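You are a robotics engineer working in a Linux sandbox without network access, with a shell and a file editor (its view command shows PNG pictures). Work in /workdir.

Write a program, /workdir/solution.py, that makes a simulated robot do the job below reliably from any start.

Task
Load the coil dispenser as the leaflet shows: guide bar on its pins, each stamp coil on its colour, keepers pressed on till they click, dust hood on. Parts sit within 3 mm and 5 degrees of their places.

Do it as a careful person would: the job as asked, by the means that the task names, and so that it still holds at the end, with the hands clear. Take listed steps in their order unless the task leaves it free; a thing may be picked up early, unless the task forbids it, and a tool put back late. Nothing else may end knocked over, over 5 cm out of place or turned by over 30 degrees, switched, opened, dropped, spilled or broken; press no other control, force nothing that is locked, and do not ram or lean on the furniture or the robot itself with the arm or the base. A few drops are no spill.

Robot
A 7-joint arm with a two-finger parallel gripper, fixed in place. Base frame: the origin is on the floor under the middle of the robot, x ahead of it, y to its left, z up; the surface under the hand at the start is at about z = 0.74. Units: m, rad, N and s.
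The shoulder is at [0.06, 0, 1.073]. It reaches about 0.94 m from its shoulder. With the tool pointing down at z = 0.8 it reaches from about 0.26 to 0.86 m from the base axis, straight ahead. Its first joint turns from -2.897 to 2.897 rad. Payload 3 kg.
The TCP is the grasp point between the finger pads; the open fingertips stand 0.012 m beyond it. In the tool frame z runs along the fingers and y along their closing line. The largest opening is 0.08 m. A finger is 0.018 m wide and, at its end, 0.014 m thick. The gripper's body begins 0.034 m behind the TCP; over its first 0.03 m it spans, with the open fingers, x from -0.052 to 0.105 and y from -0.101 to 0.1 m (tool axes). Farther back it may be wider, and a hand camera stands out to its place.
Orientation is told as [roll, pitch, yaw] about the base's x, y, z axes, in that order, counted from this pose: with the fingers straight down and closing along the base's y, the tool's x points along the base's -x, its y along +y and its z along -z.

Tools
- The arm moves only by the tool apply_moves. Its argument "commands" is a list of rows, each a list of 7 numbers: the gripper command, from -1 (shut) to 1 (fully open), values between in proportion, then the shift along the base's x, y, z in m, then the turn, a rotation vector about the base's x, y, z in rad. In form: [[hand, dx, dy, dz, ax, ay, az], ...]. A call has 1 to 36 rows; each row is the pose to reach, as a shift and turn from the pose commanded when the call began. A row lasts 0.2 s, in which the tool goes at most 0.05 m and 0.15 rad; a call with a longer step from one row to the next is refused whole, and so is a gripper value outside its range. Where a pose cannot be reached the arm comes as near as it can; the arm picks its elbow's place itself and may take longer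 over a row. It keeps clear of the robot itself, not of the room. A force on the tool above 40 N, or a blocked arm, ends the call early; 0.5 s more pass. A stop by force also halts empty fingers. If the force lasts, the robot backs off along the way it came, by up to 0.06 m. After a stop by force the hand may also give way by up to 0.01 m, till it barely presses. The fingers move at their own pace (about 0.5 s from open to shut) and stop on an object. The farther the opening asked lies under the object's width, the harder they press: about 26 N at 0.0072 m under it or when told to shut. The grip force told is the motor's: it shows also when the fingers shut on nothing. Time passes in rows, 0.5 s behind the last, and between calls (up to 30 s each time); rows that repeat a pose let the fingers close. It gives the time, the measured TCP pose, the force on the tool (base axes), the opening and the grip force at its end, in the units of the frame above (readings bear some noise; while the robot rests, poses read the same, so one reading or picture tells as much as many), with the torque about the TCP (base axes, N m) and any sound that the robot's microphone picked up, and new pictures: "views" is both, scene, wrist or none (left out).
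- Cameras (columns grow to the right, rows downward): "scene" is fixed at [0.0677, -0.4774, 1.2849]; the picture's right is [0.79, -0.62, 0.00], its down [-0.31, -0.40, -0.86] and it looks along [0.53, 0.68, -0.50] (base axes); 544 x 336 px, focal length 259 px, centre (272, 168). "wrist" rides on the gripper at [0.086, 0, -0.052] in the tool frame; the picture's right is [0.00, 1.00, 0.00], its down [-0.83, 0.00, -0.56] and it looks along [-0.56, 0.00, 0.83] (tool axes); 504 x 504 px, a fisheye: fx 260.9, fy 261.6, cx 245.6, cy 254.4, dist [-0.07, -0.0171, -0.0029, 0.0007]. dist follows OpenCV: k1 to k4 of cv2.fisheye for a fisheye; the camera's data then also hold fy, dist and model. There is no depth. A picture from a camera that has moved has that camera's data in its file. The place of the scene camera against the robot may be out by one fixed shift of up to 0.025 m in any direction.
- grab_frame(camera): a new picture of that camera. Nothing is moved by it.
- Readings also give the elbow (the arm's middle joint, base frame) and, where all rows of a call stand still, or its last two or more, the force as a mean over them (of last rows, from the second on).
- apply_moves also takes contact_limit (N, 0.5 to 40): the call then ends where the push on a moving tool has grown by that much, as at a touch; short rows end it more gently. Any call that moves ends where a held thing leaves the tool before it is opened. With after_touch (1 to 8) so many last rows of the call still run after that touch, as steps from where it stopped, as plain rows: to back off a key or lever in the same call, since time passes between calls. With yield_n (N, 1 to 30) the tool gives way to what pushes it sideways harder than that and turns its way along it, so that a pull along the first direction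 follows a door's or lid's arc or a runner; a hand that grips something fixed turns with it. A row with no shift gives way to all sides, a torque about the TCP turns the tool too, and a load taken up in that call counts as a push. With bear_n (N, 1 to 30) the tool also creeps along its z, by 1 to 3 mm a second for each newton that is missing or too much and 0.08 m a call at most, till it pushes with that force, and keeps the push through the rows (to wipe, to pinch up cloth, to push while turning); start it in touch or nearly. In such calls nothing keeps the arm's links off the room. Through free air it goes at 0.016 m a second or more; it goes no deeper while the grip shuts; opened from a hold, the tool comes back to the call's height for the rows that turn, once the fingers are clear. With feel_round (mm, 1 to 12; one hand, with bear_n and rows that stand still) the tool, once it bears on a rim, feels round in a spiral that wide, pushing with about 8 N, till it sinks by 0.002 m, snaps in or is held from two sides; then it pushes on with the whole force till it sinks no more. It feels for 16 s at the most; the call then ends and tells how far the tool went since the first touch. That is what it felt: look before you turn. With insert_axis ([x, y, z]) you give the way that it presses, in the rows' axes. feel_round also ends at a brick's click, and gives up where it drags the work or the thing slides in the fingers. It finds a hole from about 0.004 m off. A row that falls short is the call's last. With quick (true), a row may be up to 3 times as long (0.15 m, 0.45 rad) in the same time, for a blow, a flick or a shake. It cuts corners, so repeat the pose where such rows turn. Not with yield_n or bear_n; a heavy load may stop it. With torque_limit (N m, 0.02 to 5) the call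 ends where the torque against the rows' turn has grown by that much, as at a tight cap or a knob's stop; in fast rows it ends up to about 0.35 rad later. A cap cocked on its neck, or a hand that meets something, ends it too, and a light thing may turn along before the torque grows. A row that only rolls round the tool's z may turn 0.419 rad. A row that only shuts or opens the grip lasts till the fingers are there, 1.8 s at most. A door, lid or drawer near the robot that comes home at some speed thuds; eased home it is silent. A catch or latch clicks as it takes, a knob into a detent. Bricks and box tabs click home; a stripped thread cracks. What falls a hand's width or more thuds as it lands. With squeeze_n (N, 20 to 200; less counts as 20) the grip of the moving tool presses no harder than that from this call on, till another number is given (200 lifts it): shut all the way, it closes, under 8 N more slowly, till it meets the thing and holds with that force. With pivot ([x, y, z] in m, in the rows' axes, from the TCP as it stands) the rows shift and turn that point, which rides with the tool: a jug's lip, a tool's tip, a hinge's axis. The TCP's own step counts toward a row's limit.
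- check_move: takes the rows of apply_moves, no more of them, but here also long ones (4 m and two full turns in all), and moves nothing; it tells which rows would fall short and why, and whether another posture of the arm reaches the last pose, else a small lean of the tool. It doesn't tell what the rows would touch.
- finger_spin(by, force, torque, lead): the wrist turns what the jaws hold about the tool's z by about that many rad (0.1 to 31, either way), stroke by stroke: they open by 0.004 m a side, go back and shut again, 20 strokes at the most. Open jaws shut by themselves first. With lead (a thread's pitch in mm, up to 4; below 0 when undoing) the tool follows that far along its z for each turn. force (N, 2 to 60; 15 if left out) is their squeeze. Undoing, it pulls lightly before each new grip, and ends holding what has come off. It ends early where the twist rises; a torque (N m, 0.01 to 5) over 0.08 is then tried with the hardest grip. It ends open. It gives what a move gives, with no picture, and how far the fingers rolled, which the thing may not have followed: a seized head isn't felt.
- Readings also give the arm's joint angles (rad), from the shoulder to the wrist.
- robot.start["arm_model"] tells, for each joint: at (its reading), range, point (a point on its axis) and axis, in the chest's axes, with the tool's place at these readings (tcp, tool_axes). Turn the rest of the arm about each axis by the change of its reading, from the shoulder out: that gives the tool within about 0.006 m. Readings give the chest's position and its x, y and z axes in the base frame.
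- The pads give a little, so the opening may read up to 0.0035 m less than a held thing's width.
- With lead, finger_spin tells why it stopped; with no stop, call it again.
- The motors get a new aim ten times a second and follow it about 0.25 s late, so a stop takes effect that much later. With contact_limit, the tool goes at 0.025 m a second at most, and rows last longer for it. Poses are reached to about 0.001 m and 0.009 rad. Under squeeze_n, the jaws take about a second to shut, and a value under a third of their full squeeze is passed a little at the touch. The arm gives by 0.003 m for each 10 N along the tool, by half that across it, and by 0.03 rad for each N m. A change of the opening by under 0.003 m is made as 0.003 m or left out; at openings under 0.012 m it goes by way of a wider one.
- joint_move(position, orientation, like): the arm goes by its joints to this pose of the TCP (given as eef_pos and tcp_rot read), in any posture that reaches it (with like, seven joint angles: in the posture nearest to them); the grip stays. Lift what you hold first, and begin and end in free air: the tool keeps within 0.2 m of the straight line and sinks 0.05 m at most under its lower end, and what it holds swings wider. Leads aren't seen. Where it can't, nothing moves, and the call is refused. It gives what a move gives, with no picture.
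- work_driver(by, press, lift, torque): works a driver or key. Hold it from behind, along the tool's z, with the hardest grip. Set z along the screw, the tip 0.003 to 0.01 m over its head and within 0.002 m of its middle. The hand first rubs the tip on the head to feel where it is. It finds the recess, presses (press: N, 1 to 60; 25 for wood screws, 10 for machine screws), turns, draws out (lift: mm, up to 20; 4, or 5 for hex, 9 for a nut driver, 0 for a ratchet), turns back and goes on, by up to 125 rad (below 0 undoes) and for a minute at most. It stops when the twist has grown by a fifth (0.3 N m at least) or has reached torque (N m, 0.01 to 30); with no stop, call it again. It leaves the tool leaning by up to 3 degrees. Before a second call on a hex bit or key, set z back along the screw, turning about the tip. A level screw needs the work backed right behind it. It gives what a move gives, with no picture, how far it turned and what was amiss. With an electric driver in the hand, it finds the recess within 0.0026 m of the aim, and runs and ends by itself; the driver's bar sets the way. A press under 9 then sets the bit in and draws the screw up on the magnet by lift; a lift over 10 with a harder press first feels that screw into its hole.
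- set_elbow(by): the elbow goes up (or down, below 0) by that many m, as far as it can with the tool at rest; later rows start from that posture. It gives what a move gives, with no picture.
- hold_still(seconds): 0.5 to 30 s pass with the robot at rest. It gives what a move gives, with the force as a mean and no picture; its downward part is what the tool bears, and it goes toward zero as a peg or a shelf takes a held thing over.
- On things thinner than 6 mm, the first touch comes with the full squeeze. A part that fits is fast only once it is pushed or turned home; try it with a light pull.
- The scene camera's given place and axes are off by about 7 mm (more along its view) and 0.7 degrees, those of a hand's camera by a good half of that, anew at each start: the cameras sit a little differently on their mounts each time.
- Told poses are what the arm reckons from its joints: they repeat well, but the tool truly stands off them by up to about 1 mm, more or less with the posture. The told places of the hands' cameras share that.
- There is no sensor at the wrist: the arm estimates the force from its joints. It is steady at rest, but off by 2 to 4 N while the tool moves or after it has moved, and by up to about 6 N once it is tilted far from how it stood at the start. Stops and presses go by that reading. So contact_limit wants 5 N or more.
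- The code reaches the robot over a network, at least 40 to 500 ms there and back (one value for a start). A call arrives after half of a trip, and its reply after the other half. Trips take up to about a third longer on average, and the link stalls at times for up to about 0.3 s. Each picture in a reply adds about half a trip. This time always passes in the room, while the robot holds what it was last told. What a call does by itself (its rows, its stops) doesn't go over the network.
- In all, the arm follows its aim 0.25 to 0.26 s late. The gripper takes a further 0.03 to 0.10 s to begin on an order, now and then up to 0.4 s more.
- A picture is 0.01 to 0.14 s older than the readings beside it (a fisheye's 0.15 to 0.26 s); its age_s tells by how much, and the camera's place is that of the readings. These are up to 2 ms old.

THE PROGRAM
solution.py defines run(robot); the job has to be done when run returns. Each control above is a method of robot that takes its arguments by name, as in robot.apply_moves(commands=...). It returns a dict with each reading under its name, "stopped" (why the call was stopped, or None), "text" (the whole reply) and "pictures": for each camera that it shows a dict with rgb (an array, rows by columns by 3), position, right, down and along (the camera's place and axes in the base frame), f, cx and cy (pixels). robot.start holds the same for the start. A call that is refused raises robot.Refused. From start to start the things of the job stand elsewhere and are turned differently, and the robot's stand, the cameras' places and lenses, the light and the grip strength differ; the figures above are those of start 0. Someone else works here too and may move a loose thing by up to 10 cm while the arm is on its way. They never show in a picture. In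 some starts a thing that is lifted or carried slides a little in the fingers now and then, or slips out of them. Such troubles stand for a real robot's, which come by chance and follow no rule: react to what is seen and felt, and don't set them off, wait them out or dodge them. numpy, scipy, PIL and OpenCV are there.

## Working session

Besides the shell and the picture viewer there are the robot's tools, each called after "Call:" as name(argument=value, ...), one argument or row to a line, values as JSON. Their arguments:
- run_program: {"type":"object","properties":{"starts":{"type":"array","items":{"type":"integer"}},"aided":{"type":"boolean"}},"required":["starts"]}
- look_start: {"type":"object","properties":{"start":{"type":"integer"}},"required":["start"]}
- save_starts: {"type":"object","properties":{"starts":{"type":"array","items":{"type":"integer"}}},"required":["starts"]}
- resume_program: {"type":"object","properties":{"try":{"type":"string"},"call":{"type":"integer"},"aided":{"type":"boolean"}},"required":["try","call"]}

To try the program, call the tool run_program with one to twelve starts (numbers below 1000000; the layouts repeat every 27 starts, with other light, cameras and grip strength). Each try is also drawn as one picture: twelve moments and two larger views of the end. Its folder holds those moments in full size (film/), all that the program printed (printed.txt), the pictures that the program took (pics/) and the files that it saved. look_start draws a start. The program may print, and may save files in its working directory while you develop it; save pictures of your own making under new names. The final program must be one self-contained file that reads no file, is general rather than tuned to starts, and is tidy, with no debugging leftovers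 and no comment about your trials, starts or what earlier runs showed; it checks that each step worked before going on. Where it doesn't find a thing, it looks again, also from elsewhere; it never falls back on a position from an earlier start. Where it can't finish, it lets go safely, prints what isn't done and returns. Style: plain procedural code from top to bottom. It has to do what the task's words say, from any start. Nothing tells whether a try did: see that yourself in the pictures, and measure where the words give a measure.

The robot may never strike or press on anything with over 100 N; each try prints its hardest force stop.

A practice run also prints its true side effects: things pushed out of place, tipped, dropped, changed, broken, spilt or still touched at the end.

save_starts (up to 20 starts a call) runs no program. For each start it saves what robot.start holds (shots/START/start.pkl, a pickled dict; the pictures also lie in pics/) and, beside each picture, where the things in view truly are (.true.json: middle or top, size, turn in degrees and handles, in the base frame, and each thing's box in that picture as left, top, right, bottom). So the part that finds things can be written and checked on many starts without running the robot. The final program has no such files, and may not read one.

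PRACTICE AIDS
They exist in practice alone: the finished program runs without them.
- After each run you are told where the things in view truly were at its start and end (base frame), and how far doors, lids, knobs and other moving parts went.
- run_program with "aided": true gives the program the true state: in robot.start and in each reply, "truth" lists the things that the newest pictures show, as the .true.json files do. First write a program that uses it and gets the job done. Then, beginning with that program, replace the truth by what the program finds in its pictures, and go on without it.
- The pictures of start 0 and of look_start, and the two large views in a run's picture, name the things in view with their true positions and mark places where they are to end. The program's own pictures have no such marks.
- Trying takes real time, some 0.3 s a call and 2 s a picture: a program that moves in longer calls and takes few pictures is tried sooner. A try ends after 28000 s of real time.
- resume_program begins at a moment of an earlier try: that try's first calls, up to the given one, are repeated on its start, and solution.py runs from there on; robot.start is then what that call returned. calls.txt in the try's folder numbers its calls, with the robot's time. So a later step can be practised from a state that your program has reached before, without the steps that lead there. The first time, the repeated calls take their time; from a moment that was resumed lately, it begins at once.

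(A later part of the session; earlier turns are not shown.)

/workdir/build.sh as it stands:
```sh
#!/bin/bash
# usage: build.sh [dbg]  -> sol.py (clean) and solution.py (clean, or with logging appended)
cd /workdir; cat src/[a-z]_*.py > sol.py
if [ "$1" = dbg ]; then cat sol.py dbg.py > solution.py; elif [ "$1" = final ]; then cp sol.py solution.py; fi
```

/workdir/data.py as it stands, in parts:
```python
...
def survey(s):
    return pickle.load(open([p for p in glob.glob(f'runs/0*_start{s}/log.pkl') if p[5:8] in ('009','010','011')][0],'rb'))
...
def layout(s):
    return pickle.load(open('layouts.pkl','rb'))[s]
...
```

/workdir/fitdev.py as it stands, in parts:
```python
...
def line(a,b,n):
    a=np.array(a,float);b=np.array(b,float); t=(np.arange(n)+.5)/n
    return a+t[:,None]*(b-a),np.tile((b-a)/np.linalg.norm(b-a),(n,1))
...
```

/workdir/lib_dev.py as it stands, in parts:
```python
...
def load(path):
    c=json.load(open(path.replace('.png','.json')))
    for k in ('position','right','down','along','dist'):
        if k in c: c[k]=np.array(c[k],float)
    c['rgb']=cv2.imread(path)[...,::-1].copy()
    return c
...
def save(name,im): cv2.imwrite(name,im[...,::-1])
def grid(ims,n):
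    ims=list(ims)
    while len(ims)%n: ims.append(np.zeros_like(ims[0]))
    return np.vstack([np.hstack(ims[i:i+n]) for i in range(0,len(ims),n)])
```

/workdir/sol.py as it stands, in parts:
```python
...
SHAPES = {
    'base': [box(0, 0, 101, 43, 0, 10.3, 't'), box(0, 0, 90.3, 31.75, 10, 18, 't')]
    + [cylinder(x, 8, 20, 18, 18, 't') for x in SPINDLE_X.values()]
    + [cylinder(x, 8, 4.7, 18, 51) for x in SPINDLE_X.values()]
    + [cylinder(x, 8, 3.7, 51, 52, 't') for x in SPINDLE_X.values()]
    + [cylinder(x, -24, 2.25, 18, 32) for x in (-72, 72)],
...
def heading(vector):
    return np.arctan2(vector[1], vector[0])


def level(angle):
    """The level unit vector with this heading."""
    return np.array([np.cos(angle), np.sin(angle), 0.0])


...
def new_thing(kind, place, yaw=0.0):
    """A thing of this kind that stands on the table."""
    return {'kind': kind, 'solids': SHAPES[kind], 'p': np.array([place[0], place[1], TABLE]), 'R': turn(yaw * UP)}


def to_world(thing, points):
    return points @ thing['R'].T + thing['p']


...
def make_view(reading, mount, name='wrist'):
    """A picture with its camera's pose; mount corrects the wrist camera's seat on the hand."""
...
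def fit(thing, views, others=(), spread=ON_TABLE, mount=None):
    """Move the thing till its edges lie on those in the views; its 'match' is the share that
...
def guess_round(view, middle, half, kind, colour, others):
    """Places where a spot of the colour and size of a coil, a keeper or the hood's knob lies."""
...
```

```bash
cd /workdir && cat src/b_camera.py src/c_detect.py
```

```text
# ---------------------------------------------------------------- cameras and edge fits

CAMERA_PLACE = np.array([0.0864, 0.0, -0.0519])
CAMERA_AXES = np.array([[0.0, 1.0, 0.0], [-0.82679, 0.0, -0.56252], [-0.56252, 0.0, 0.82679]]).T

# How far a fit may move a thing: along its x, y, z (m), then about them (rad).
ON_TABLE = np.array([0.004, 0.004, 0.0004, 0.0005, 0.0005, 0.04])
MOUNT_ERROR = np.array([0.004, 0.004, 0.004, 0.007, 0.007, 0.007])


def make_view(reading, mount, name='wrist'):
    """A picture with its camera's pose; mount corrects the wrist camera's seat on the hand."""
    view = dict(reading['pictures'][name])
    view['image'] = cv2.GaussianBlur(view['rgb'].astype(np.float32), (0, 0), 0.6)
    view['image'] *= 120 / max(np.median(view['image'][100:-100, 100:-100]), 20)
    axes = Rotation.from_matrix(np.array([view['right'], view['down'], view['along']]).T).as_matrix()
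    view['camera'] = {'p': np.array(view['position']), 'R': axes}
    if name == 'wrist':
        body = [solid for solid in hand_solids(reading['width']) if solid['middle'][0] < 0.05]
        body = [dict(solid, half=solid['half'] + 0.002) for solid in body if not solid['round']]
        view['hand'] = {'solids': body, 'p': np.array(reading['eef_pos']), 'R': axes @ CAMERA_AXES.T}
        view['camera'] = wrist_camera(view['hand'], mount)
    return view


def wrist_camera(hand, mount):
    return {'p': to_world(hand, CAMERA_PLACE + mount[:3]), 'R': hand['R'] @ turn(mount[3:]) @ CAMERA_AXES}


def project(view, points, camera=None):
    local = to_local(camera or view['camera'], points)
    if 'dist' in view:
        radius = np.hypot(local[..., 0], local[..., 1]) + 1e-12
        angle = np.minimum(np.arctan2(radius, local[..., 2]), 1.4)
        scale = angle * np.polyval([*view['dist'][::-1], 1], angle ** 2) / radius
    else:
        scale = 1 / np.maximum(local[..., 2], 1e-3)
    return local[..., :2] * scale[..., None] * [view['f'], view.get('fy', view['f'])] + [view['cx'], view['cy']]


def in_sight(view, points, things=()):
    """Which points the picture shows, with the hand and these things in the way."""
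    middle = np.array(view['rgb'].shape[1::-1]) / 2
    offset = (project(view, points) - middle) / (middle - 10)
    if 'hand' not in view:
        return abs(offset).max(1) < 1
    seen = np.linalg.norm(offset, axis=1) < 1
    for thing in [view['hand'], *things]:
        eye, local = to_local(thing, view['camera']['p']), to_local(thing, points)
        for solid in thing['solids']:
            if solid['skin'] == 'opaque':
                seen &= ~blocks(solid, eye, local)
    return seen


def sample(image, pixels):
    pixels = pixels.astype(np.float32)
    return cv2.remap(image, pixels[..., 0], pixels[..., 1], cv2.INTER_CUBIC, borderMode=cv2.BORDER_REPLICATE)


def moved(thing, step):
    """The thing after a small shift and turn in its own axes."""
    return dict(thing, p=to_world(thing, step[:3]), R=thing['R'] @ turn(step[3:6]))


def edge_profiles(view, thing, others, reach, mount):
    """For each edge point in sight: the edge strength across it, pixel by half pixel, and how
    far it would move that way for a step of the thing (and of the camera's mount)."""
    eye = to_local(thing, view['camera']['p'])
    points, along = map(np.vstack, zip(*[outline(solid, eye) for solid in thing['solids'] if solid['edges']]))
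    seen = in_sight(view, to_world(thing, points), [thing, *others])
    points, along = points[seen], along[seen]
    offsets = np.arange(-reach - 1, reach + 1.1, 0.5)
    if not len(points):
        return np.zeros((0, len(offsets) - 2)), np.zeros((0, 6 if mount is None else 12))
    pixels = project(view, to_world(thing, points))
    along = project(view, to_world(thing, points + 1e-4 * along)) - pixels
    along /= np.linalg.norm(along, axis=1, keepdims=True)
    across = along[:, ::-1] * [1, -1]
    lines = pixels[:, None] + offsets[:, None] * across[:, None]
    colours = sum(sample(view['image'], lines + side * along[:, None]) for side in (-1, 0, 1)) / 3
    shifted = [project(view, to_world(moved(thing, step), points)) for step in 1e-5 * np.eye(6)]
    if mount is not None:
        shifted += [project(view, to_world(thing, points), wrist_camera(view['hand'], mount + step))
                    for step in 1e-5 * np.eye(6)]
    slopes = ((np.array(shifted) - pixels) * across).sum(2).T / 1e-5
    return np.linalg.norm(colours[:, 2:] - colours[:, :-2], axis=2), slopes


def best_step(strength, slopes, spread):
    """Search widely for the step that lays the most edge points on edges."""
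    random = np.random.default_rng(0)
    middle, rows = strength.shape[1] // 2, np.arange(len(strength))
    worth = np.maximum(strength - np.median(strength, axis=1, keepdims=True), 0)
    worth = (worth / (worth + 8)).astype(np.float32)
    best = np.zeros(len(spread))
    for shrink in (1, 0.5, 0.25, 0.12, 0.06):
        steps = best + shrink * spread * np.vstack([0 * best, random.normal(size=(400, len(spread)))])
        blur = np.clip(0.35 * shrink * np.median(np.linalg.norm(slopes * spread, axis=1)), 0.5, 6)
        smooth = cv2.GaussianBlur(worth, (0, 0), 2 * blur, sigmaY=0.01)
        columns = np.clip(np.rint(middle + 2 * steps @ slopes.T), 0, 2 * middle).astype(int)
        best = steps[np.argmax(smooth[rows, columns].mean(1) - 0.002 * ((steps / spread) ** 2).sum(1))]
    return best


def nearest_edges(strength, reach):
    """The offset and strength of the likeliest edge on each profile."""
    offsets = (np.arange(strength.shape[1]) - strength.shape[1] // 2)[1:-1] / 2
    before, at, after = strength[:, :-2], strength[:, 1:-1], strength[:, 2:]
    peaks = at * ((at > before) & (at >= after))
    pick = np.arange(len(at)), np.argmax(peaks * np.exp(-0.5 * (offsets / reach) ** 2), axis=1)
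    between = 0.25 * (before - after) / np.minimum(before - 2 * at + after, -1e-6)
    return offsets[pick[1]] + np.clip(between[pick], -0.5, 0.5), peaks[pick]


def fit(thing, views, others=(), spread=ON_TABLE, mount=None):
    """Move the thing till its edges lie on those in the views; its 'match' is the share that
    then does. With mount, the wrist camera's seat is fitted too and changed in place."""
    spread = spread if mount is None else np.r_[spread, MOUNT_ERROR]
    total = np.zeros(len(spread))
    for reach in (30, 3, 2.5, 2, 2):
        profiles = [edge_profiles(view, thing, others, reach, mount) for view in views]
        strength, slopes = map(np.vstack, zip(*profiles))
        if len(strength) < 15:
            return dict(thing, match=0.0, points=len(strength))
        if reach == 30:
            step = best_step(strength, slopes, spread)
        else:
            offsets, peaks = nearest_edges(strength, reach)
            step = 0 * total
            for _ in range(4):
                weights = np.clip(peaks / 10, 0, 1) ** 2 / (1 + ((offsets - slopes @ step) / (0.3 * reach)) ** 2)
                step = np.linalg.solve(slopes.T * weights @ slopes + np.diag(spread ** -2),
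                                       slopes.T * weights @ offsets - total / spread ** 2)
        total += step
        thing = moved(thing, step)
        if mount is not None:
            mount += step[6:]
            for view in views:
                view['camera'] = wrist_camera(view['hand'], mount)
    agree = np.exp(-0.5 * (offsets - slopes @ step) ** 2) * np.clip((peaks - 2) / 5, 0, 1)
    return dict(thing, match=agree.mean(), points=len(agree))


# ---------------------------------------------------------------- finding things

# Weights on log red, green and blue that make each colour stand out from the table.
COLOURS = {'red': (0.7, -0.7, 0.0), 'blue': (-1.0, -0.3, 1.3), 'green': (-1.0, 2.0, -1.0),
           'cream': (1.3, 0.35, -0.65), 'black': (-0.2, -0.2, -0.2), 'paper': (2.0, 0.3, -1.7), 'plaster': (1.0, 0.4, -0.4)}
LEAST_SCORE = {'base': 0.2, 'bar': 0.25, 'coil': 0.17, 'keeper': 0.22, 'hood': 0.2}
LEAST_MATCH = {'base': 0.55, 'bar': 0.6, 'coil': 0.6, 'keeper': 0.5, 'hood': 0.45}


def top_view(view, middle, height, half, cell):
    """The level plane at this height above the table, seen from straight above: the places of
    its cells, their log colours, and which of them the picture shows."""
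    ticks = np.arange(-half, half, cell)
    places = np.dstack([*np.meshgrid(ticks + middle[0], ticks + middle[1]), np.full((len(ticks),) * 2, TABLE + height)])
    colours = np.log(np.maximum(sample(view['image'], project(view, places)), 0) + 8)
    return places, colours, shown(view, places)


def shown(view, places, things=(), margin=0.0):
    """Which places of a top view are in sight and at least the margin away from the things."""
    points = places[1::3, 1::3].reshape(-1, 3)
    seen = in_sight(view, points, things)
    for thing in things:
        seen &= distance(thing, points) > margin
    return cv2.resize(seen.astype(np.float32).reshape(len(places[1::3]), -1), places.shape[:2])


def within_reach(places):
    return abs(np.linalg.norm((places - SHOULDER)[..., :2], axis=-1) - 0.625) < 0.325


def ring_kernel(inner, outer, cell):
    ticks = np.arange(-int(outer / cell), int(outer / cell) + 1) * cell
    radius = np.hypot(*np.meshgrid(ticks, ticks))
    return ((radius >= inner) & (radius <= outer)).astype(np.float32)


def ring_mean(image, inner, outer, cell):
    kernel = ring_kernel(inner, outer, cell)
    return cv2.filter2D(image, -1, kernel / kernel.sum())


def line_mean(image, yaw, length, cell):
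    half = round(length / 2 / cell)
    ends = [tuple(round(half + side * half * v) for v in level(yaw)[:2]) for side in (-1, 1)]
    kernel = cv2.line(np.zeros((2 * half + 1,) * 2, np.float32), *ends, 1)
    return cv2.filter2D(image, -1, kernel / kernel.sum(), borderType=cv2.BORDER_CONSTANT)


def shifted(image, cells):
    """The image read this many cells (x, y) further on."""
    return cv2.warpAffine(image, np.float32([[1, 0, -cells[0]], [0, 1, -cells[1]]]), image.shape[::-1])


def peaks_of(score, count, least):
    """Indices of the highest local peaks of a score map."""
    rows, columns = np.nonzero((score >= cv2.dilate(score, np.ones((9, 9)))) & (score > least))
    return [(rows[k], columns[k]) for k in np.argsort(-score[rows, columns])[:count]]


def guess_base(view, middle, half):
    """Places where a red, a blue and a green disc lie in a row."""
    cell = 0.003
    places, colours, seen = top_view(view, middle, 0.022, half, cell)
    discs = {}
    for name in SPINDLE_X:
        tint = colours @ np.float32(COLOURS[name])
        discs[name] = (ring_mean(tint, 0.008, 0.018, cell) - ring_mean(tint, 0.025, 0.034, cell)) * seen
    yaws = np.radians(np.arange(0, 360, 4))
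    scores = np.array([np.cbrt(np.prod([np.maximum(shifted(discs[name], x / 1000 / cell * level(yaw)), 0)
                                        for name, x in SPINDLE_X.items()], axis=0)) for yaw in yaws])
    guesses = []
    for at in peaks_of(scores.max(0), 4, 0.05):
        yaw = yaws[np.argmax(scores[:, at[0], at[1]])]
        guesses.append(dict(new_thing('base', places[at] - 0.008 * level(yaw + np.pi / 2), yaw), score=scores.max(0)[at]))
    return guesses


def guess_round(view, middle, half, kind, colour, others):
    """Places where a spot of the colour and size of a coil, a keeper or the hood's knob lies."""
    solid = SHAPES[kind][1 if kind == 'hood' else 0]
    radius, cell = solid['half'][0], 0.002
    places, colours, seen = top_view(view, middle, solid['middle'][2], half, cell)
    tint = colours @ np.float32(COLOURS[colour])
    rim = radius + 2 * solid['half'][2]
    around = cv2.GaussianBlur(tint, (0, 0), 0.25 * radius / cell)
    around = cv2.dilate(around, ring_kernel(rim, rim + cell, cell).astype(np.uint8))
    score = ring_mean(tint, 0, radius, cell) - (around + ring_mean(tint, rim, rim + 0.006, cell)) / 2
    score = cv2.GaussianBlur(np.maximum(score, 0), (0, 0), 0.4 * radius / cell) * seen * within_reach(places)
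    others = [swollen(thing, 0.005) for thing in others]
    return [dict(new_thing(kind, places[at]), score=score[at]) for at in peaks_of(score, 60, 0.12)
            if in_sight(view, places[at][None], others)[0]]


def guess_bar(view, middle, half, others):
    """Places where a thin strip of the bar's length stands out from the table on both sides."""
    cell = 0.003
    places, colours, seen = top_view(view, middle, 0.006, half, cell)
    grey = np.clip(45 * colours.mean(2), 0, 255)
    strips = abs(grey - cv2.medianBlur(grey.astype(np.uint8), 17) - 0.5)
    strips = strips / (strips + 3) * shown(view, places, others, 0.015)
    strips = cv2.GaussianBlur(strips, (0, 0), 1.2)
    yaws, scores = np.radians(np.arange(0, 180, 4)), []
    for yaw in yaws:
        along = line_mean(strips, yaw, 0.164, cell)
        beside = [shifted(along, side * 0.024 / cell * level(yaw + np.pi / 2)) for side in (-1, 1)]
        scores.append(along - (beside[0] + beside[1]) / 2)
    score = np.max(scores, axis=0) * seen * within_reach(places)
    return [dict(new_thing('bar', places[at], yaws[np.argmax([one[at] for one in scores])]), score=score[at])
            for at in peaks_of(score, 4, 0.12)]


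def guess_borders(views, middle, colour, length, headings):
    """Straight lines of this length across which the table gives way to the colour, going
    along one of the headings: the middle of each, and that heading."""
    cell, slopes, count = 0.004, 0, 0
    for view in views:
        places, colours, seen = top_view(view, middle, 0, 0.6, cell)
        tint = cv2.GaussianBlur(colours @ np.float32(COLOURS[colour]), (0, 0), 1.2)
        slopes = slopes + np.dstack([cv2.Sobel(tint, -1, 1, 0), cv2.Sobel(tint, -1, 0, 1)]) / 8 * seen[..., None]
        count = count + seen
    slopes = (slopes / np.maximum(count, 1)[..., None]).astype(np.float32)
    size = np.linalg.norm(slopes, axis=2) + 0.01
    scores = np.array([line_mean(slopes @ np.float32(level(yaw)[:2]) / size, yaw + np.pi / 2, length, cell) for yaw in headings])
    return [(places[at], headings[np.argmax(scores[:, at[0], at[1]])]) for at in peaks_of(scores.max(0), 8, 0.4)]


def find_leaflet(views, azimuth):
    """The leaflet, which leans back by 30 degrees behind the parts."""
    feet = guess_borders(views, 0.5 * level(azimuth), 'paper', 0.42, azimuth + np.radians(np.arange(-36, 37, 1.5)))
    found = []
    for aside in (0, 0.05, -0.05, 0.1, -0.1):
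        for place, yaw in feet:
            leaflet = moved(new_thing('leaflet', place, yaw), np.array([-0.006, aside, 0.0045, 0, np.pi / 6, 0]))
            leaflet = fit(leaflet, views, spread=np.array([0.006, 0.02, 0.004, 0.015, 0.01, 0.03]))
            found.append(fit(leaflet, views, spread=np.array([0.003, 0.01, 0.002, 0.005, 0.01, 0.01])))
            if found[-1]['match'] > 0.85:
                return found[-1]
    return best_of(found, 0.72)


def find_wall(views, facing):
    """The wall along the table's left edge, with its window sill."""
    lines = guess_borders(views, 0.6 * level(facing), 'plaster', 0.6, facing + np.radians(np.arange(80, 101)))
    return new_thing('wall', lines[0][0], lines[0][1] - np.pi / 2) if lines else None


def best_of(things, least):
    return max((thing for thing in things if thing['match'] > least), key=lambda thing: thing['match'], default=None)


def swollen(thing, margin):
    return {'p': thing['p'], 'R': thing['R'], 'solids': [dict(solid, half=solid['half'] + margin) for solid in thing['solids']]}


def kind_of(name):
    return name.split()[-1]


def find(name, views, others, middle, half):
    """Search the views for the named thing within half of middle. Gives all that fit, best first."""
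    kind, guesses = kind_of(name), []
    for view in views:
        if kind == 'base':
            guesses += guess_base(view, middle, half)
        elif kind == 'bar':
            guesses += guess_bar(view, middle, half, others)
        else:
            colour = {'keeper': 'cream', 'hood': 'black'}.get(kind, name.split()[0])
            guesses += guess_round(view, middle, half, kind, colour, others)
    found, tried = [], []
    for guess in sorted(guesses, key=lambda guess: -guess['score']):
        fresh = all(np.linalg.norm(guess['p'] - place) > 0.012 for place in tried + [thing['p'] for thing in found])
        if fresh and len(tried) < 8 and guess['score'] > LEAST_SCORE[kind]:
            tried.append(guess['p'])
            if kind == 'hood':
                turned = [dict(guess, R=turn(yaw * UP)) for yaw in np.radians(np.arange(0, 180, 10))]
                guess = max(turned, key=lambda hood: outline_strength(hood, views, others))
            thing = fit(fit(guess, views, others, ON_TABLE * [1.5, 1.5, 1, 1, 1, 2]), views, others)
            if is_sound(thing) and all(np.linalg.norm(thing['p'] - other['p']) > 0.015 for other in found):
                found.append(thing)
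    return sorted(found, key=lambda thing: -thing['match'])


def is_sound(thing):
    return thing['match'] > LEAST_MATCH[thing['kind']]


def outline_strength(thing, views, others):
    strength = np.vstack([edge_profiles(view, thing, others, 5, None)[0] for view in views])
    return np.minimum(strength.max(1), 12).sum() / max(len(strength), 1)
```

```bash
cd /workdir && cat data.py lib_dev.py devdraw.py t_parts.py && cat exp_aided1.py && ls runs | head -80
```

```text
import pickle, glob, json, numpy as np
def survey(s):
    return pickle.load(open([p for p in glob.glob(f'runs/0*_start{s}/log.pkl') if p[5:8] in ('009','010','011')][0],'rb'))
def start(s): return pickle.load(open(f'shots/{s}/start.pkl','rb'))
def layout(s):
    return pickle.load(open('layouts.pkl','rb'))[s]
if __name__=='__main__':
    out={}
    for s in range(27):
        T=[]
        for r in survey(s):
            for t in r['truth']:
                if not any(u['name']==t['name'] and ('keeper' not in t['name'] or np.linalg.norm(np.subtract(u['centre'],t['centre']))<.01) for u in T): T.append(t)
        out[s]=T
        n=[t['name'] for t in T]
        print(s,n.count('coil keeper'),[x for x in n if 'leaflet' in x or not any(k in x for k in ('coil','type','bar','hood'))])
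    pickle.dump(out,open('layouts.pkl','wb'))
import numpy as np, cv2, json, glob, pickle
def load(path):
    c=json.load(open(path.replace('.png','.json')))
    for k in ('position','right','down','along','dist'):
        if k in c: c[k]=np.array(c[k],float)
    c['rgb']=cv2.imread(path)[...,::-1].copy()
    return c
def project(c,P):
    P=np.asarray(P,float); d=P-c['position']
    x=d@c['right']; y=d@c['down']; z=d@c['along']
    if 'dist' in c:
        r=np.hypot(x,y)+1e-12; t=np.arctan2(r,z); k=c['dist']; t2=t*t
        td=t*(1+t2*(k[0]+t2*(k[1]+t2*(k[2]+t2*k[3]))))
        return np.stack([c['cx']+c['f']*td*x/r, c['cy']+c['fy']*td*y/r],-1)
    return np.stack([c['cx']+c['f']*x/z,c['cy']+c['f']*y/z],-1)
def ortho(c,ctr,z,half,res):
    n=int(2*half/res); a=(np.arange(n)-n/2+.5)*res
    X,Y=np.meshgrid(a,a,indexing='ij')
    P=np.stack([ctr[0]-X,ctr[1]-Y,np.full_like(X,z)],-1)
    uv=project(c,P).astype(np.float32)
    return cv2.remap(c['rgb'],uv[...,0],uv[...,1],cv2.INTER_CUBIC)
def save(name,im): cv2.imwrite(name,im[...,::-1])
def grid(ims,n):
    ims=list(ims)
    while len(ims)%n: ims.append(np.zeros_like(ims[0]))
    return np.vstack([np.hstack(ims[i:i+n]) for i in range(0,len(ims),n)])
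from sol import *
import lib_dev
def overlay(view,things,k=3,size=(750,500),gain=1.0,centre=None,others=(),dots=True):
    im=np.clip(cv2.resize(view['image'],None,fx=k,fy=k,interpolation=cv2.INTER_CUBIC)*gain,0,255).astype(np.uint8); U=[]
    for th in things:
        eye=to_local(th,view['camera']['p'])
        P=to_world(th,np.vstack([outline(s,eye)[0] for s in th['solids'] if s['edges']])); P=P[in_sight(view,P,[th,*others])]
        uv=project(view,P); U.append(uv)
        if dots:
            for u in uv: cv2.circle(im,tuple(np.round(((u+.5)*k-.5)*16).astype(int)),16,(255,255,0),-1,cv2.LINE_AA,4)
    U=np.vstack(U)
    if size is None: return im
    c=(U.min(0)+U.max(0))/2 if centre is None else np.array(centre)
    return cv2.getRectSubPix(im,size,tuple(np.round(c*k).astype(float)))
def show(ims,n,name='v/a.png'): lib_dev.save(name,lib_dev.grid(ims,n))
from sol import *
from data import *
import time,sys
np.set_printoptions(precision=1,suppress=True,linewidth=200)
M=pickle.load(open('mounts2.pkl','rb')); W={**pickle.load(open('fixed0.pkl','rb')),**pickle.load(open('fixed1.pkl','rb'))}
for s in range(int(sys.argv[1]),27,2):
    L=survey(s); T={t['name']:t for t in layout(s)}; V=[make_view(r,M[s]) for r in L[:6]]; V=[V[i] for i in eval(sys.argv[2])]; t0=time.time()
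    b=T['coil dispenser base']; az=heading(b['centre']); base=new_thing('base',b['centre'],np.radians(b['yaw']))
    things=[base]+[dict(w,solids=SHAPES[w['kind']]) for w in W[s]]; o='%2d'%s
    for nm,name in (('red coil','red stamp coil'),('blue coil','blue stamp coil'),('green coil','green stamp coil'),('hood','dust hood'),('keeper','coil keeper'),('bar','guide bar')):
        tp=[t['centre'][:2] for t in layout(s) if t['name']==name]; good=['--']*len(tp); bad=''
        for g in find(nm,V,list(things),0.65*level(az+.1),0.48):
            d=np.linalg.norm(np.array(tp)-g['p'][:2],axis=1)
            if nm in('hood','bar') and abs(wrap(heading(g['R'][:,0])-np.radians(T[name]['yaw']),np.pi))>0.06: d+=1
            if d.min()<0.008: good[d.argmin()]='%.0f,%.0f'%(100*g['match'],100*g['score']); things.append(g)
            else: bad=bad or '/%.0f,%.0f'%(100*g['match'],100*g['score'])
        o+=' |%s %s%s'%(nm[:2],' '.join(good),bad)
    print(o,'%.0fs'%(time.time()-t0),flush=True)
import numpy as np, pickle
from scipy.spatial.transform import Rotation as Rot
S = {}
LOG = []
np.set_printoptions(precision=4, suppress=True)
def rz(a): return Rot.from_rotvec([0,0,a]).as_matrix()
def rot(r): return Rot.from_euler('xyz', r).as_matrix()
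def goto(robot, p, R, grip=None, views='none', hold=1, tag='', step=0.04, **kw):
    if grip is not None: S['g'] = grip
    p0, Rc = S['p'], S['R']
    dp = np.array(p) - p0; rv = Rot.from_matrix(R @ Rc.T).as_rotvec()
    n = int(max(1, np.ceil(np.linalg.norm(dp) / step), np.ceil(np.linalg.norm(rv) / 0.13)))
    rows = [[S['g'], *(dp * k / n), *(rv * k / n)] for k in range(1, n + 1)]
    rows += [rows[-1]] * hold
    r = robot.apply_moves(commands=[[float(v) for v in x] for x in rows], views=views, **kw)
    S['p'], S['R'] = np.array(p), R
    if r['stopped'] or 'bear_n' in kw:
        S['p'], S['R'] = np.array(r['eef_pos']), rot(r['tcp_rot'])
    r['tag'] = tag
    if views != 'none': LOG.append(r)
    if tag: print(tag, np.array(r['eef_pos']), 'F', r['contact_force'], 'w', r['width'], r['gripper_force'], r['stopped'], {k: r[k] for k in r if 'sound' in k or 'hear' in k})
    if kw: open('texts.txt', 'a').write(tag + '\n' + r['text'] + '\n\n')
    S['r'] = r
    for t in r.get('truth', []) or []:
        if 'keeper' not in t['name']: S[t['name']] = t
    return r
def wrap(a, per): return (a + per / 2) % per - per / 2
def run(robot):
    S['p'], S['R'], S['g'] = np.array(robot.start['eef_pos']), rot(robot.start['tcp_rot']), 1.0
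    for t in robot.start['truth']: S[t['name']] = t
    def base():
        b = S['coil dispenser base']; return np.array([*b['centre'][:2], 0.74]), np.radians(b['yaw'])
    def on(x, y, z):
        c, a = base(); return c + rz(a) @ [x, y, z]
    goto(robot, on(0, 0, 0.15), rot([0, 0, 0]), views='wrist')
    goto(robot, on(0, 0, 0.151), rot([0, 0, 0]), views='wrist')
    # bar
    c = np.array(S['guide bar']['centre']); goto(robot, c + [0, 0, 0.12], rot([0, 0, 0]), views='wrist')
    c = np.array(S['guide bar']['centre']); a = wrap(np.radians(S['guide bar']['yaw']), np.pi)
    g = c + rz(a) @ [0.028, 0, 0]; R = rot([0, 0, a])
    goto(robot, [*g[:2], 0.80], R, grip=-0.3)
    goto(robot, [*g[:2], 0.7545], R, step=0.015)
    goto(robot, S['p'], R, grip=-1, hold=4, views='wrist', tag='bar held')
    goto(robot, [*g[:2], 0.83], R, views='wrist', tag='bar up')
    b = wrap(base()[1], np.pi); R = rot([0, 0, b]); g = on(0, -0.024, 0) + rz(b) @ [0.028, 0, 0]
    goto(robot, [*g[:2], 0.83], R, views='wrist')
    goto(robot, [*g[:2], 0.7545 + 0.036], R, views='wrist', tag='bar over')
    goto(robot, [*g[:2], 0.7545 + 0.016], R, step=0.004, contact_limit=8, views='wrist', tag='bar down')
    goto(robot, S['p'], R, grip=-0.45, hold=3, tag='bar open')
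    goto(robot, [*g[:2], 0.85], R, views='wrist')
    for name, x in (('red', -0.058), ('blue', 0), ('green', 0.058)):
        c = np.array(S[name + ' stamp coil']['centre']); az = np.arctan2(c[1], c[0]); R = rot([0, 0, az])
        goto(robot, [*c[:2], 0.85], R, grip=1, views='wrist')
        c = np.array(S[name + ' stamp coil']['centre'])
        goto(robot, [*c[:2], 0.764], R, step=0.02)
        goto(robot, S['p'], R, grip=-1, hold=4, views='wrist', tag=name + ' held')
        goto(robot, [*c[:2], 0.85], R, tag=name + ' up')
        R = rot([0, 0, b]); g = on(x, 0.008, 0)
        goto(robot, [*g[:2], 0.85], R)
        goto(robot, [*g[:2], 0.764 + 0.056], R, views='wrist', tag=name + ' over')
        goto(robot, [*g[:2], 0.764 + 0.016], R, step=0.005, contact_limit=8, views='wrist', tag=name + ' down')
        goto(robot, S['p'], R, grip=0.35, hold=3)
        goto(robot, [*g[:2], 0.87], R, views='wrist')
    for x in (-0.058, 0, 0.058):
        r = goto(robot, [0.55, 0.1, 1.0], rot([0, -0.3, 0.2]), views='wrist')
        K = [np.array(t['centre']) for t in r['truth'] if 'keeper' in t['name'] and t['centre'][2] < 0.75]
        print(len(K), 'keepers')
        if not K: break
        c = min(K, key=lambda k: np.hypot(*k[:2])); az = np.arctan2(c[1], c[0]); R = rot([0, 0, az])
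        r = goto(robot, [*c[:2], 0.83], R, grip=0, views='wrist')
        c = min([np.array(t['centre']) for t in r['truth'] if 'keeper' in t['name']], key=lambda k: np.linalg.norm(k - c))
        goto(robot, [*c[:2], 0.755], R, step=0.02)
        goto(robot, S['p'], R, grip=-1, hold=4, views='wrist', tag='keeper held')
        goto(robot, [*c[:2], 0.85], R, tag='keeper up')
        R = rot([0, 0, b]); g = on(x, 0.008, 0)
        goto(robot, [*g[:2], 0.85], R)
        goto(robot, [*g[:2], 0.755 + 0.056], R, views='wrist', tag='keeper over')
        goto(robot, [*g[:2], 0.755 + 0.036], R, step=0.002, contact_limit=6, views='wrist', tag='keeper touch')
        for f in (8, 14, 20, 26):
            goto(robot, S['p'], R, hold=8, bear_n=f, tag='keeper press %d' % f)
        goto(robot, S['p'], R, grip=-0.1, hold=3)
        goto(robot, [*g[:2], 0.87], R, views='wrist')
    c = np.array(S['dust hood']['centre']); goto(robot, [*c[:2], 0.92], rot([0, 0, 0]), grip=0.2, views='wrist')
    c = np.array(S['dust hood']['centre']); a = wrap(np.radians(S['dust hood']['yaw']), np.pi); R = rot([0, 0, a])
    goto(robot, [*c[:2], 0.86], R)
    goto(robot, [*c[:2], 0.807], R, step=0.02)
    goto(robot, S['p'], R, grip=-1, hold=4, views='wrist', tag='hood held')
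    goto(robot, [*c[:2], 0.89], R, views='wrist', tag='hood up')
    R = rot([0, 0, b]); g = on(0, 0, 0)
    goto(robot, [*g[:2], 0.89], R, views='wrist', tag='hood over')
    goto(robot, [*g[:2], 0.807 + 0.025], R, step=0.005, contact_limit=8, views='wrist', tag='hood mid')
    goto(robot, [*g[:2], 0.807 + 0.007], R, step=0.005, contact_limit=8, views='wrist', tag='hood down')
    goto(robot, S['p'], R, grip=0.2, hold=3)
    goto(robot, [*g[:2], 0.92], R, views='both')
    pickle.dump(LOG, open('log.pkl', 'wb'))
003_start1
004_start0
005_start17
005_start25
006_start12
007_start9
008_start0
009_start0
009_start1
009_start2
009_start3
009_start4
009_start5
009_start6
009_start7
009_start8
010_start10
010_start11
010_start12
010_start13
010_start14
010_start15
010_start16
010_start17
010_start9
011_start18
011_start19
011_start20
011_start21
011_start22
011_start23
011_start24
011_start25
011_start26
012_start11
013_start11
```

View /workdir/start0/pics/000_scene.png

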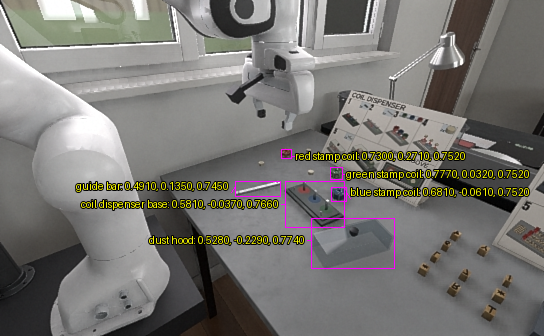

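```bash
cd /workdir && ls runs/008_start0 runs/008_start0/film && cat exp_survey.py && python3 -c "
from data import *
for t in layout(0): print(t)
" && cat t_cal.py
```

```text
runs/008_start0:
calls.txt
film
film.png
log.pkl
pics
printed.txt
solution.py
texts.txt

runs/008_start0/film:
00_0s.png
01_14s.png
02_33s.png
03_47s.png
04_66s.png
05_76s.png
06_96s.png
07_107s.png
08_130s.png
09_147s.png
10_176s.png
11_177s.png
import numpy as np, pickle
from scipy.spatial.transform import Rotation as Rot
S = {}
LOG = []
def rz(a): return Rot.from_rotvec([0,0,a]).as_matrix()
def rot(r): return Rot.from_euler('xyz', r).as_matrix()
def goto(robot, p, R, views='wrist', hold=2, tag=''):
    p0, Rc = S['p'], S['R']
    dp = np.array(p) - p0; rv = Rot.from_matrix(R @ Rc.T).as_rotvec()
    n = int(max(1, np.ceil(np.linalg.norm(dp) / 0.04), np.ceil(np.linalg.norm(rv) / 0.13)))
    rows = [[1, *(dp * k / n), *(rv * k / n)] for k in range(1, n + 1)]
    rows += [rows[-1]] * hold
    r = robot.apply_moves(commands=[[float(v) for v in x] for x in rows], views=views)
    S['p'], S['R'] = np.array(p), R
    if r['stopped']: print(tag, r['stopped'])
    r['tag'] = tag
    if views != 'none': LOG.append(r)
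    for t in r.get('truth', []) or []: S[t['name']] = t
    return r
def run(robot):
    S['p'], S['R'] = np.array(robot.start['eef_pos']), rot(robot.start['tcp_rot'])
    for t in robot.start['truth']: S[t['name']] = t
    c = np.array(S['coil dispenser base']['centre']); az = np.arctan2(c[1], c[0]); u = np.array([np.cos(az), np.sin(az), 0])
    goto(robot, 0.42 * u + [0, 0, S['p'][2]], S['R'], views='none', hold=0)
    for d in (0.7, 0, -0.7):
        goto(robot, 0.48 * u + [0, 0, 1.0], rot([0, -0.3, az + d]), tag='hub', views='both' if d == 0 else 'wrist')
    for d in (-0.9, 0, 0.9):
        goto(robot, 0.60 * u + [0, 0, 0.96], rot([0, -0.15, az + d]), tag='near')
    for d, z in ((1.3, 0.88), (0, 0.88), (-1.3, 0.88), (-1.3, 0.84), (0, 0.84), (1.3, 0.84)):
        c = S['coil dispenser base']['centre']
        goto(robot, [c[0], c[1], z], rot([0, 0, az + d]), tag='base')
    pickle.dump(LOG, open('log.pkl', 'wb'))
{'name': 'coil dispenser base', 'centre': [0.581, -0.037, 0.766], 'size': [0.202, 0.086, 0.052], 'yaw': -98.0, 'tilt': 0, 'foot_top_z': [0.74, 0.792]}
{'name': 'guide bar', 'centre': [0.491, 0.135, 0.745], 'size': [0.164, 0.012, 0.01], 'yaw': -14.0, 'tilt': 0, 'foot_top_z': [0.74, 0.75]}
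{'name': 'dust hood', 'centre': [0.528, -0.229, 0.774], 'size': [0.19, 0.074, 0.068], 'yaw': 161.0, 'tilt': 0, 'foot_top_z': [0.74, 0.808]}
{'name': 'red stamp coil', 'centre': [0.73, 0.271, 0.752], 'size': [0.044, 0.044, 0.025], 'yaw': 146.0, 'tilt': 0, 'foot_top_z': [0.74, 0.765]}
{'name': 'blue stamp coil', 'centre': [0.681, -0.061, 0.752], 'size': [0.044, 0.044, 0.025], 'yaw': 15.0, 'tilt': 0, 'foot_top_z': [0.74, 0.765]}
{'name': 'green stamp coil', 'centre': [0.777, 0.032, 0.752], 'size': [0.044, 0.044, 0.025], 'yaw': -135.0, 'tilt': 0, 'foot_top_z': [0.74, 0.765]}
{'name': 'coil keeper', 'centre': [0.6, 0.27, 0.746], 'size': [0.022, 0.022, 0.012], 'yaw': -58.0, 'tilt': 0, 'foot_top_z': [0.74, 0.752]}
{'name': 'coil keeper', 'centre': [0.712, 0.1, 0.746], 'size': [0.022, 0.022, 0.012], 'yaw': 112.0, 'tilt': 0, 'foot_top_z': [0.74, 0.752]}
{'name': 'coil keeper', 'centre': [0.838, 0.238, 0.746], 'size': [0.022, 0.022, 0.012], 'yaw': 116.0, 'tilt': 0, 'foot_top_z': [0.74, 0.752]}
{'name': 'star type', 'centre': [0.605, -0.38, 0.752], 'size': [0.016, 0.021, 0.023], 'yaw': -86.0, 'tilt': 0, 'foot_top_z': [0.74, 0.763]}
{'name': 'dispenser leaflet', 'centre': [0.93, -0.04, 0.873], 'size': [0.42, 0.193, 0.265], 'yaw': -91.0, 'tilt': 0, 'foot_top_z': [0.74, 1.005]}
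{'name': 'letter l type', 'centre': [0.665, -0.38, 0.752], 'size': [0.012, 0.021, 0.023], 'yaw': 88.0, 'tilt': 0, 'foot_top_z': [0.74, 0.763]}
{'name': 'figure nine type', 'centre': [0.725, -0.38, 0.752], 'size': [0.014, 0.021, 0.023], 'yaw': -85.0, 'tilt': 0, 'foot_top_z': [0.74, 0.763]}
{'name': 'figure four type', 'centre': [0.785, -0.38, 0.752], 'size': [0.016, 0.021, 0.023], 'yaw': -95.0, 'tilt': 0, 'foot_top_z': [0.74, 0.763]}
{'name': 'letter r type', 'centre': [0.605, -0.445, 0.752], 'size': [0.015, 0.021, 0.023], 'yaw': 88.0, 'tilt': 0, 'foot_top_z': [0.74, 0.763]}
{'name': 'figure seven type', 'centre': [0.665, -0.445, 0.752], 'size': [0.014, 0.021, 0.023], 'yaw': 90.0, 'tilt': 0, 'foot_top_z': [0.74, 0.763]}
from sol import *
from data import *
import time,pickle
np.set_printoptions(precision=1,suppress=True,linewidth=200)
M={}
for s in range(27):
    L=[r for r in survey(s) if r['tag']=='base']; t=time.time()
    tr=lambda r:[t for t in r['truth'] if 'base' in t['name']][0]
    b=tr(L[-1]); mv=[i for i,r in enumerate(L) if tr(r)['centre']!=b['centre']]
    L=[r for r in L if tr(r)['centre']==b['centre']]
    mount=np.zeros(6); V=[make_view(r,mount) for r in L]
    G=[guess_base(v,b['centre'],0.2)[0] for v in V]
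    g=fit(G[0],V,mount=mount); m1=mount.copy(); g1=g['match']
    g=fit(g,V,mount=mount); M[s]=mount
    one=[fit(g,[v]) for v in V]
    print(s,mv,'coarse',max(round(1000*np.linalg.norm(x['p'][:2]-b['centre'][:2])) for x in G),'%.2f'%min(x['score'] for x in G),'err',1000*(g['p']-[*b['centre'][:2],.74]),'%.1f'%np.degrees(wrap(heading(g['R'][:,0])-np.radians(b['yaw']))),'m %.2f %.2f'%(g1,g['match']),mount*1000,'d %.1f'%(1000*abs(mount-m1).max()),'sd',1000*np.std([o['p'] for o in one],0),'%.1fs'%(time.time()-t))
pickle.dump(M,open('mounts.pkl','wb'))
```

```bash
cd /workdir && ./build.sh && cat > t_hood.py <<'EOF'
from sol import *
from data import *
import time,sys
M=pickle.load(open('mounts2.pkl','rb')); W={**pickle.load(open('fixed0.pkl','rb')),**pickle.load(open('fixed1.pkl','rb'))}
for s in range(0,27,3):
    L=survey(s); T={t['name']:t for t in layout(s)}; V=[make_view(r,M[s]) for r in L[:6]]
    b=T['coil dispenser base']; az=heading(b['centre']); base=new_thing('base',b['centre'],np.radians(b['yaw']))
    things=[base]+[dict(w,solids=SHAPES[w['kind']]) for w in W[s]]; o='%2d'%s
    h=T['dust hood']
    for v in V:
        G=guess_round(v,0.65*level(az+.1),0.48,'hood','black',things)
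        G.sort(key=lambda g:-g['score'])
        k=[i for i,g in enumerate(G) if np.linalg.norm(g['p'][:2]-h['centre'][:2])<0.012]
        o+=' | %s'%(('%d:%.2f'%(k[0],G[k[0]]['score'])) if k else '--')+' (%.2f)'%(max([g['score'] for i,g in enumerate(G) if i not in k],default=0))
    f=fit(new_thing('hood',h['centre'],np.radians(h['yaw'])),V,things)
    print(o,'%.2f'%f['match'],f['points'])
EOF
OMP_NUM_THREADS=1 python3 t_hood.py
cat > t_plan_view.py <<'EOF'
from sol import *
from data import *
import lib_dev
W={**pickle.load(open('fixed0.pkl','rb')),**pickle.load(open('fixed1.pkl','rb'))}
ims=[]
for s in range(27):
    im=np.full((260,280,3),255,np.uint8)
    px=lambda p:(int(140-200*p[1]),int(240-200*p[0]))
    for t in layout(s):
        a=np.radians(t['yaw']); c=np.array(t['centre']); sx,sy=t['size'][0]/2,t['size'][1]/2
        P=np.array([px(c+i*sx*level(a)+j*sy*level(a+np.pi/2)) for i,j in((1,1),(-1,1),(-1,-1),(1,-1))])
        n=t['name']; col={'coil dispenser base':(90,90,90),'guide bar':(200,0,200),'dust hood':(0,200,200),'red stamp coil':(255,0,0),'blue stamp coil':(0,0,255),'green stamp coil':(0,160,0),'coil keeper':(220,170,0)}.get(n)
        if col: cv2.fillPoly(im,[P],col)
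        else: cv2.polylines(im,[P],True,(0,0,0))
    w=W[s][1]; cv2.line(im,px(to_world(w,np.array([-2,0,0]))),px(to_world(w,np.array([2,0,0]))),(150,100,50))
    cv2.circle(im,px([0.06,0]),int(200*.786),(200,200,200)); cv2.circle(im,px([0,0]),10,(0,0,0))
    cv2.putText(im,str(s),(5,20),0,0.6,(0,0,0),2); im[-1]=0; im[:,-1]=0; ims.append(im)
lib_dev.save('v/a.png',lib_dev.grid(ims,7))
EOF
python3 t_plan_view.py
```

```text
 0 | -- (0.00) | -- (0.00) | -- (0.00) | -- (0.00) | -- (0.00) | -- (0.00) 0.72 1654
 3 | -- (0.00) | -- (0.12) | -- (0.00) | -- (0.00) | -- (0.00) | -- (0.00) 0.71 1862
 6 | -- (0.00) | -- (0.00) | -- (0.00) | -- (0.00) | -- (0.00) | -- (0.00) 0.56 1968
 9 | -- (0.00) | -- (0.18) | -- (0.17) | -- (0.16) | -- (0.17) | -- (0.00) 0.64 1833
12 | -- (0.00) | -- (0.00) | -- (0.00) | -- (0.00) | -- (0.00) | -- (0.00) 0.68 1206
15 | -- (0.00) | -- (0.00) | -- (0.00) | -- (0.00) | -- (0.00) | -- (0.00) 0.69 1972
18 | -- (0.00) | -- (0.00) | -- (0.00) | -- (0.00) | -- (0.00) | -- (0.00) 0.65 1930
21 | -- (0.00) | -- (0.00) | -- (0.12) | -- (0.00) | -- (0.00) | -- (0.00) 0.73 1815
24 | -- (0.00) | -- (0.00) | -- (0.00) | -- (0.00) | -- (0.00) | -- (0.00) 0.72 2137
```

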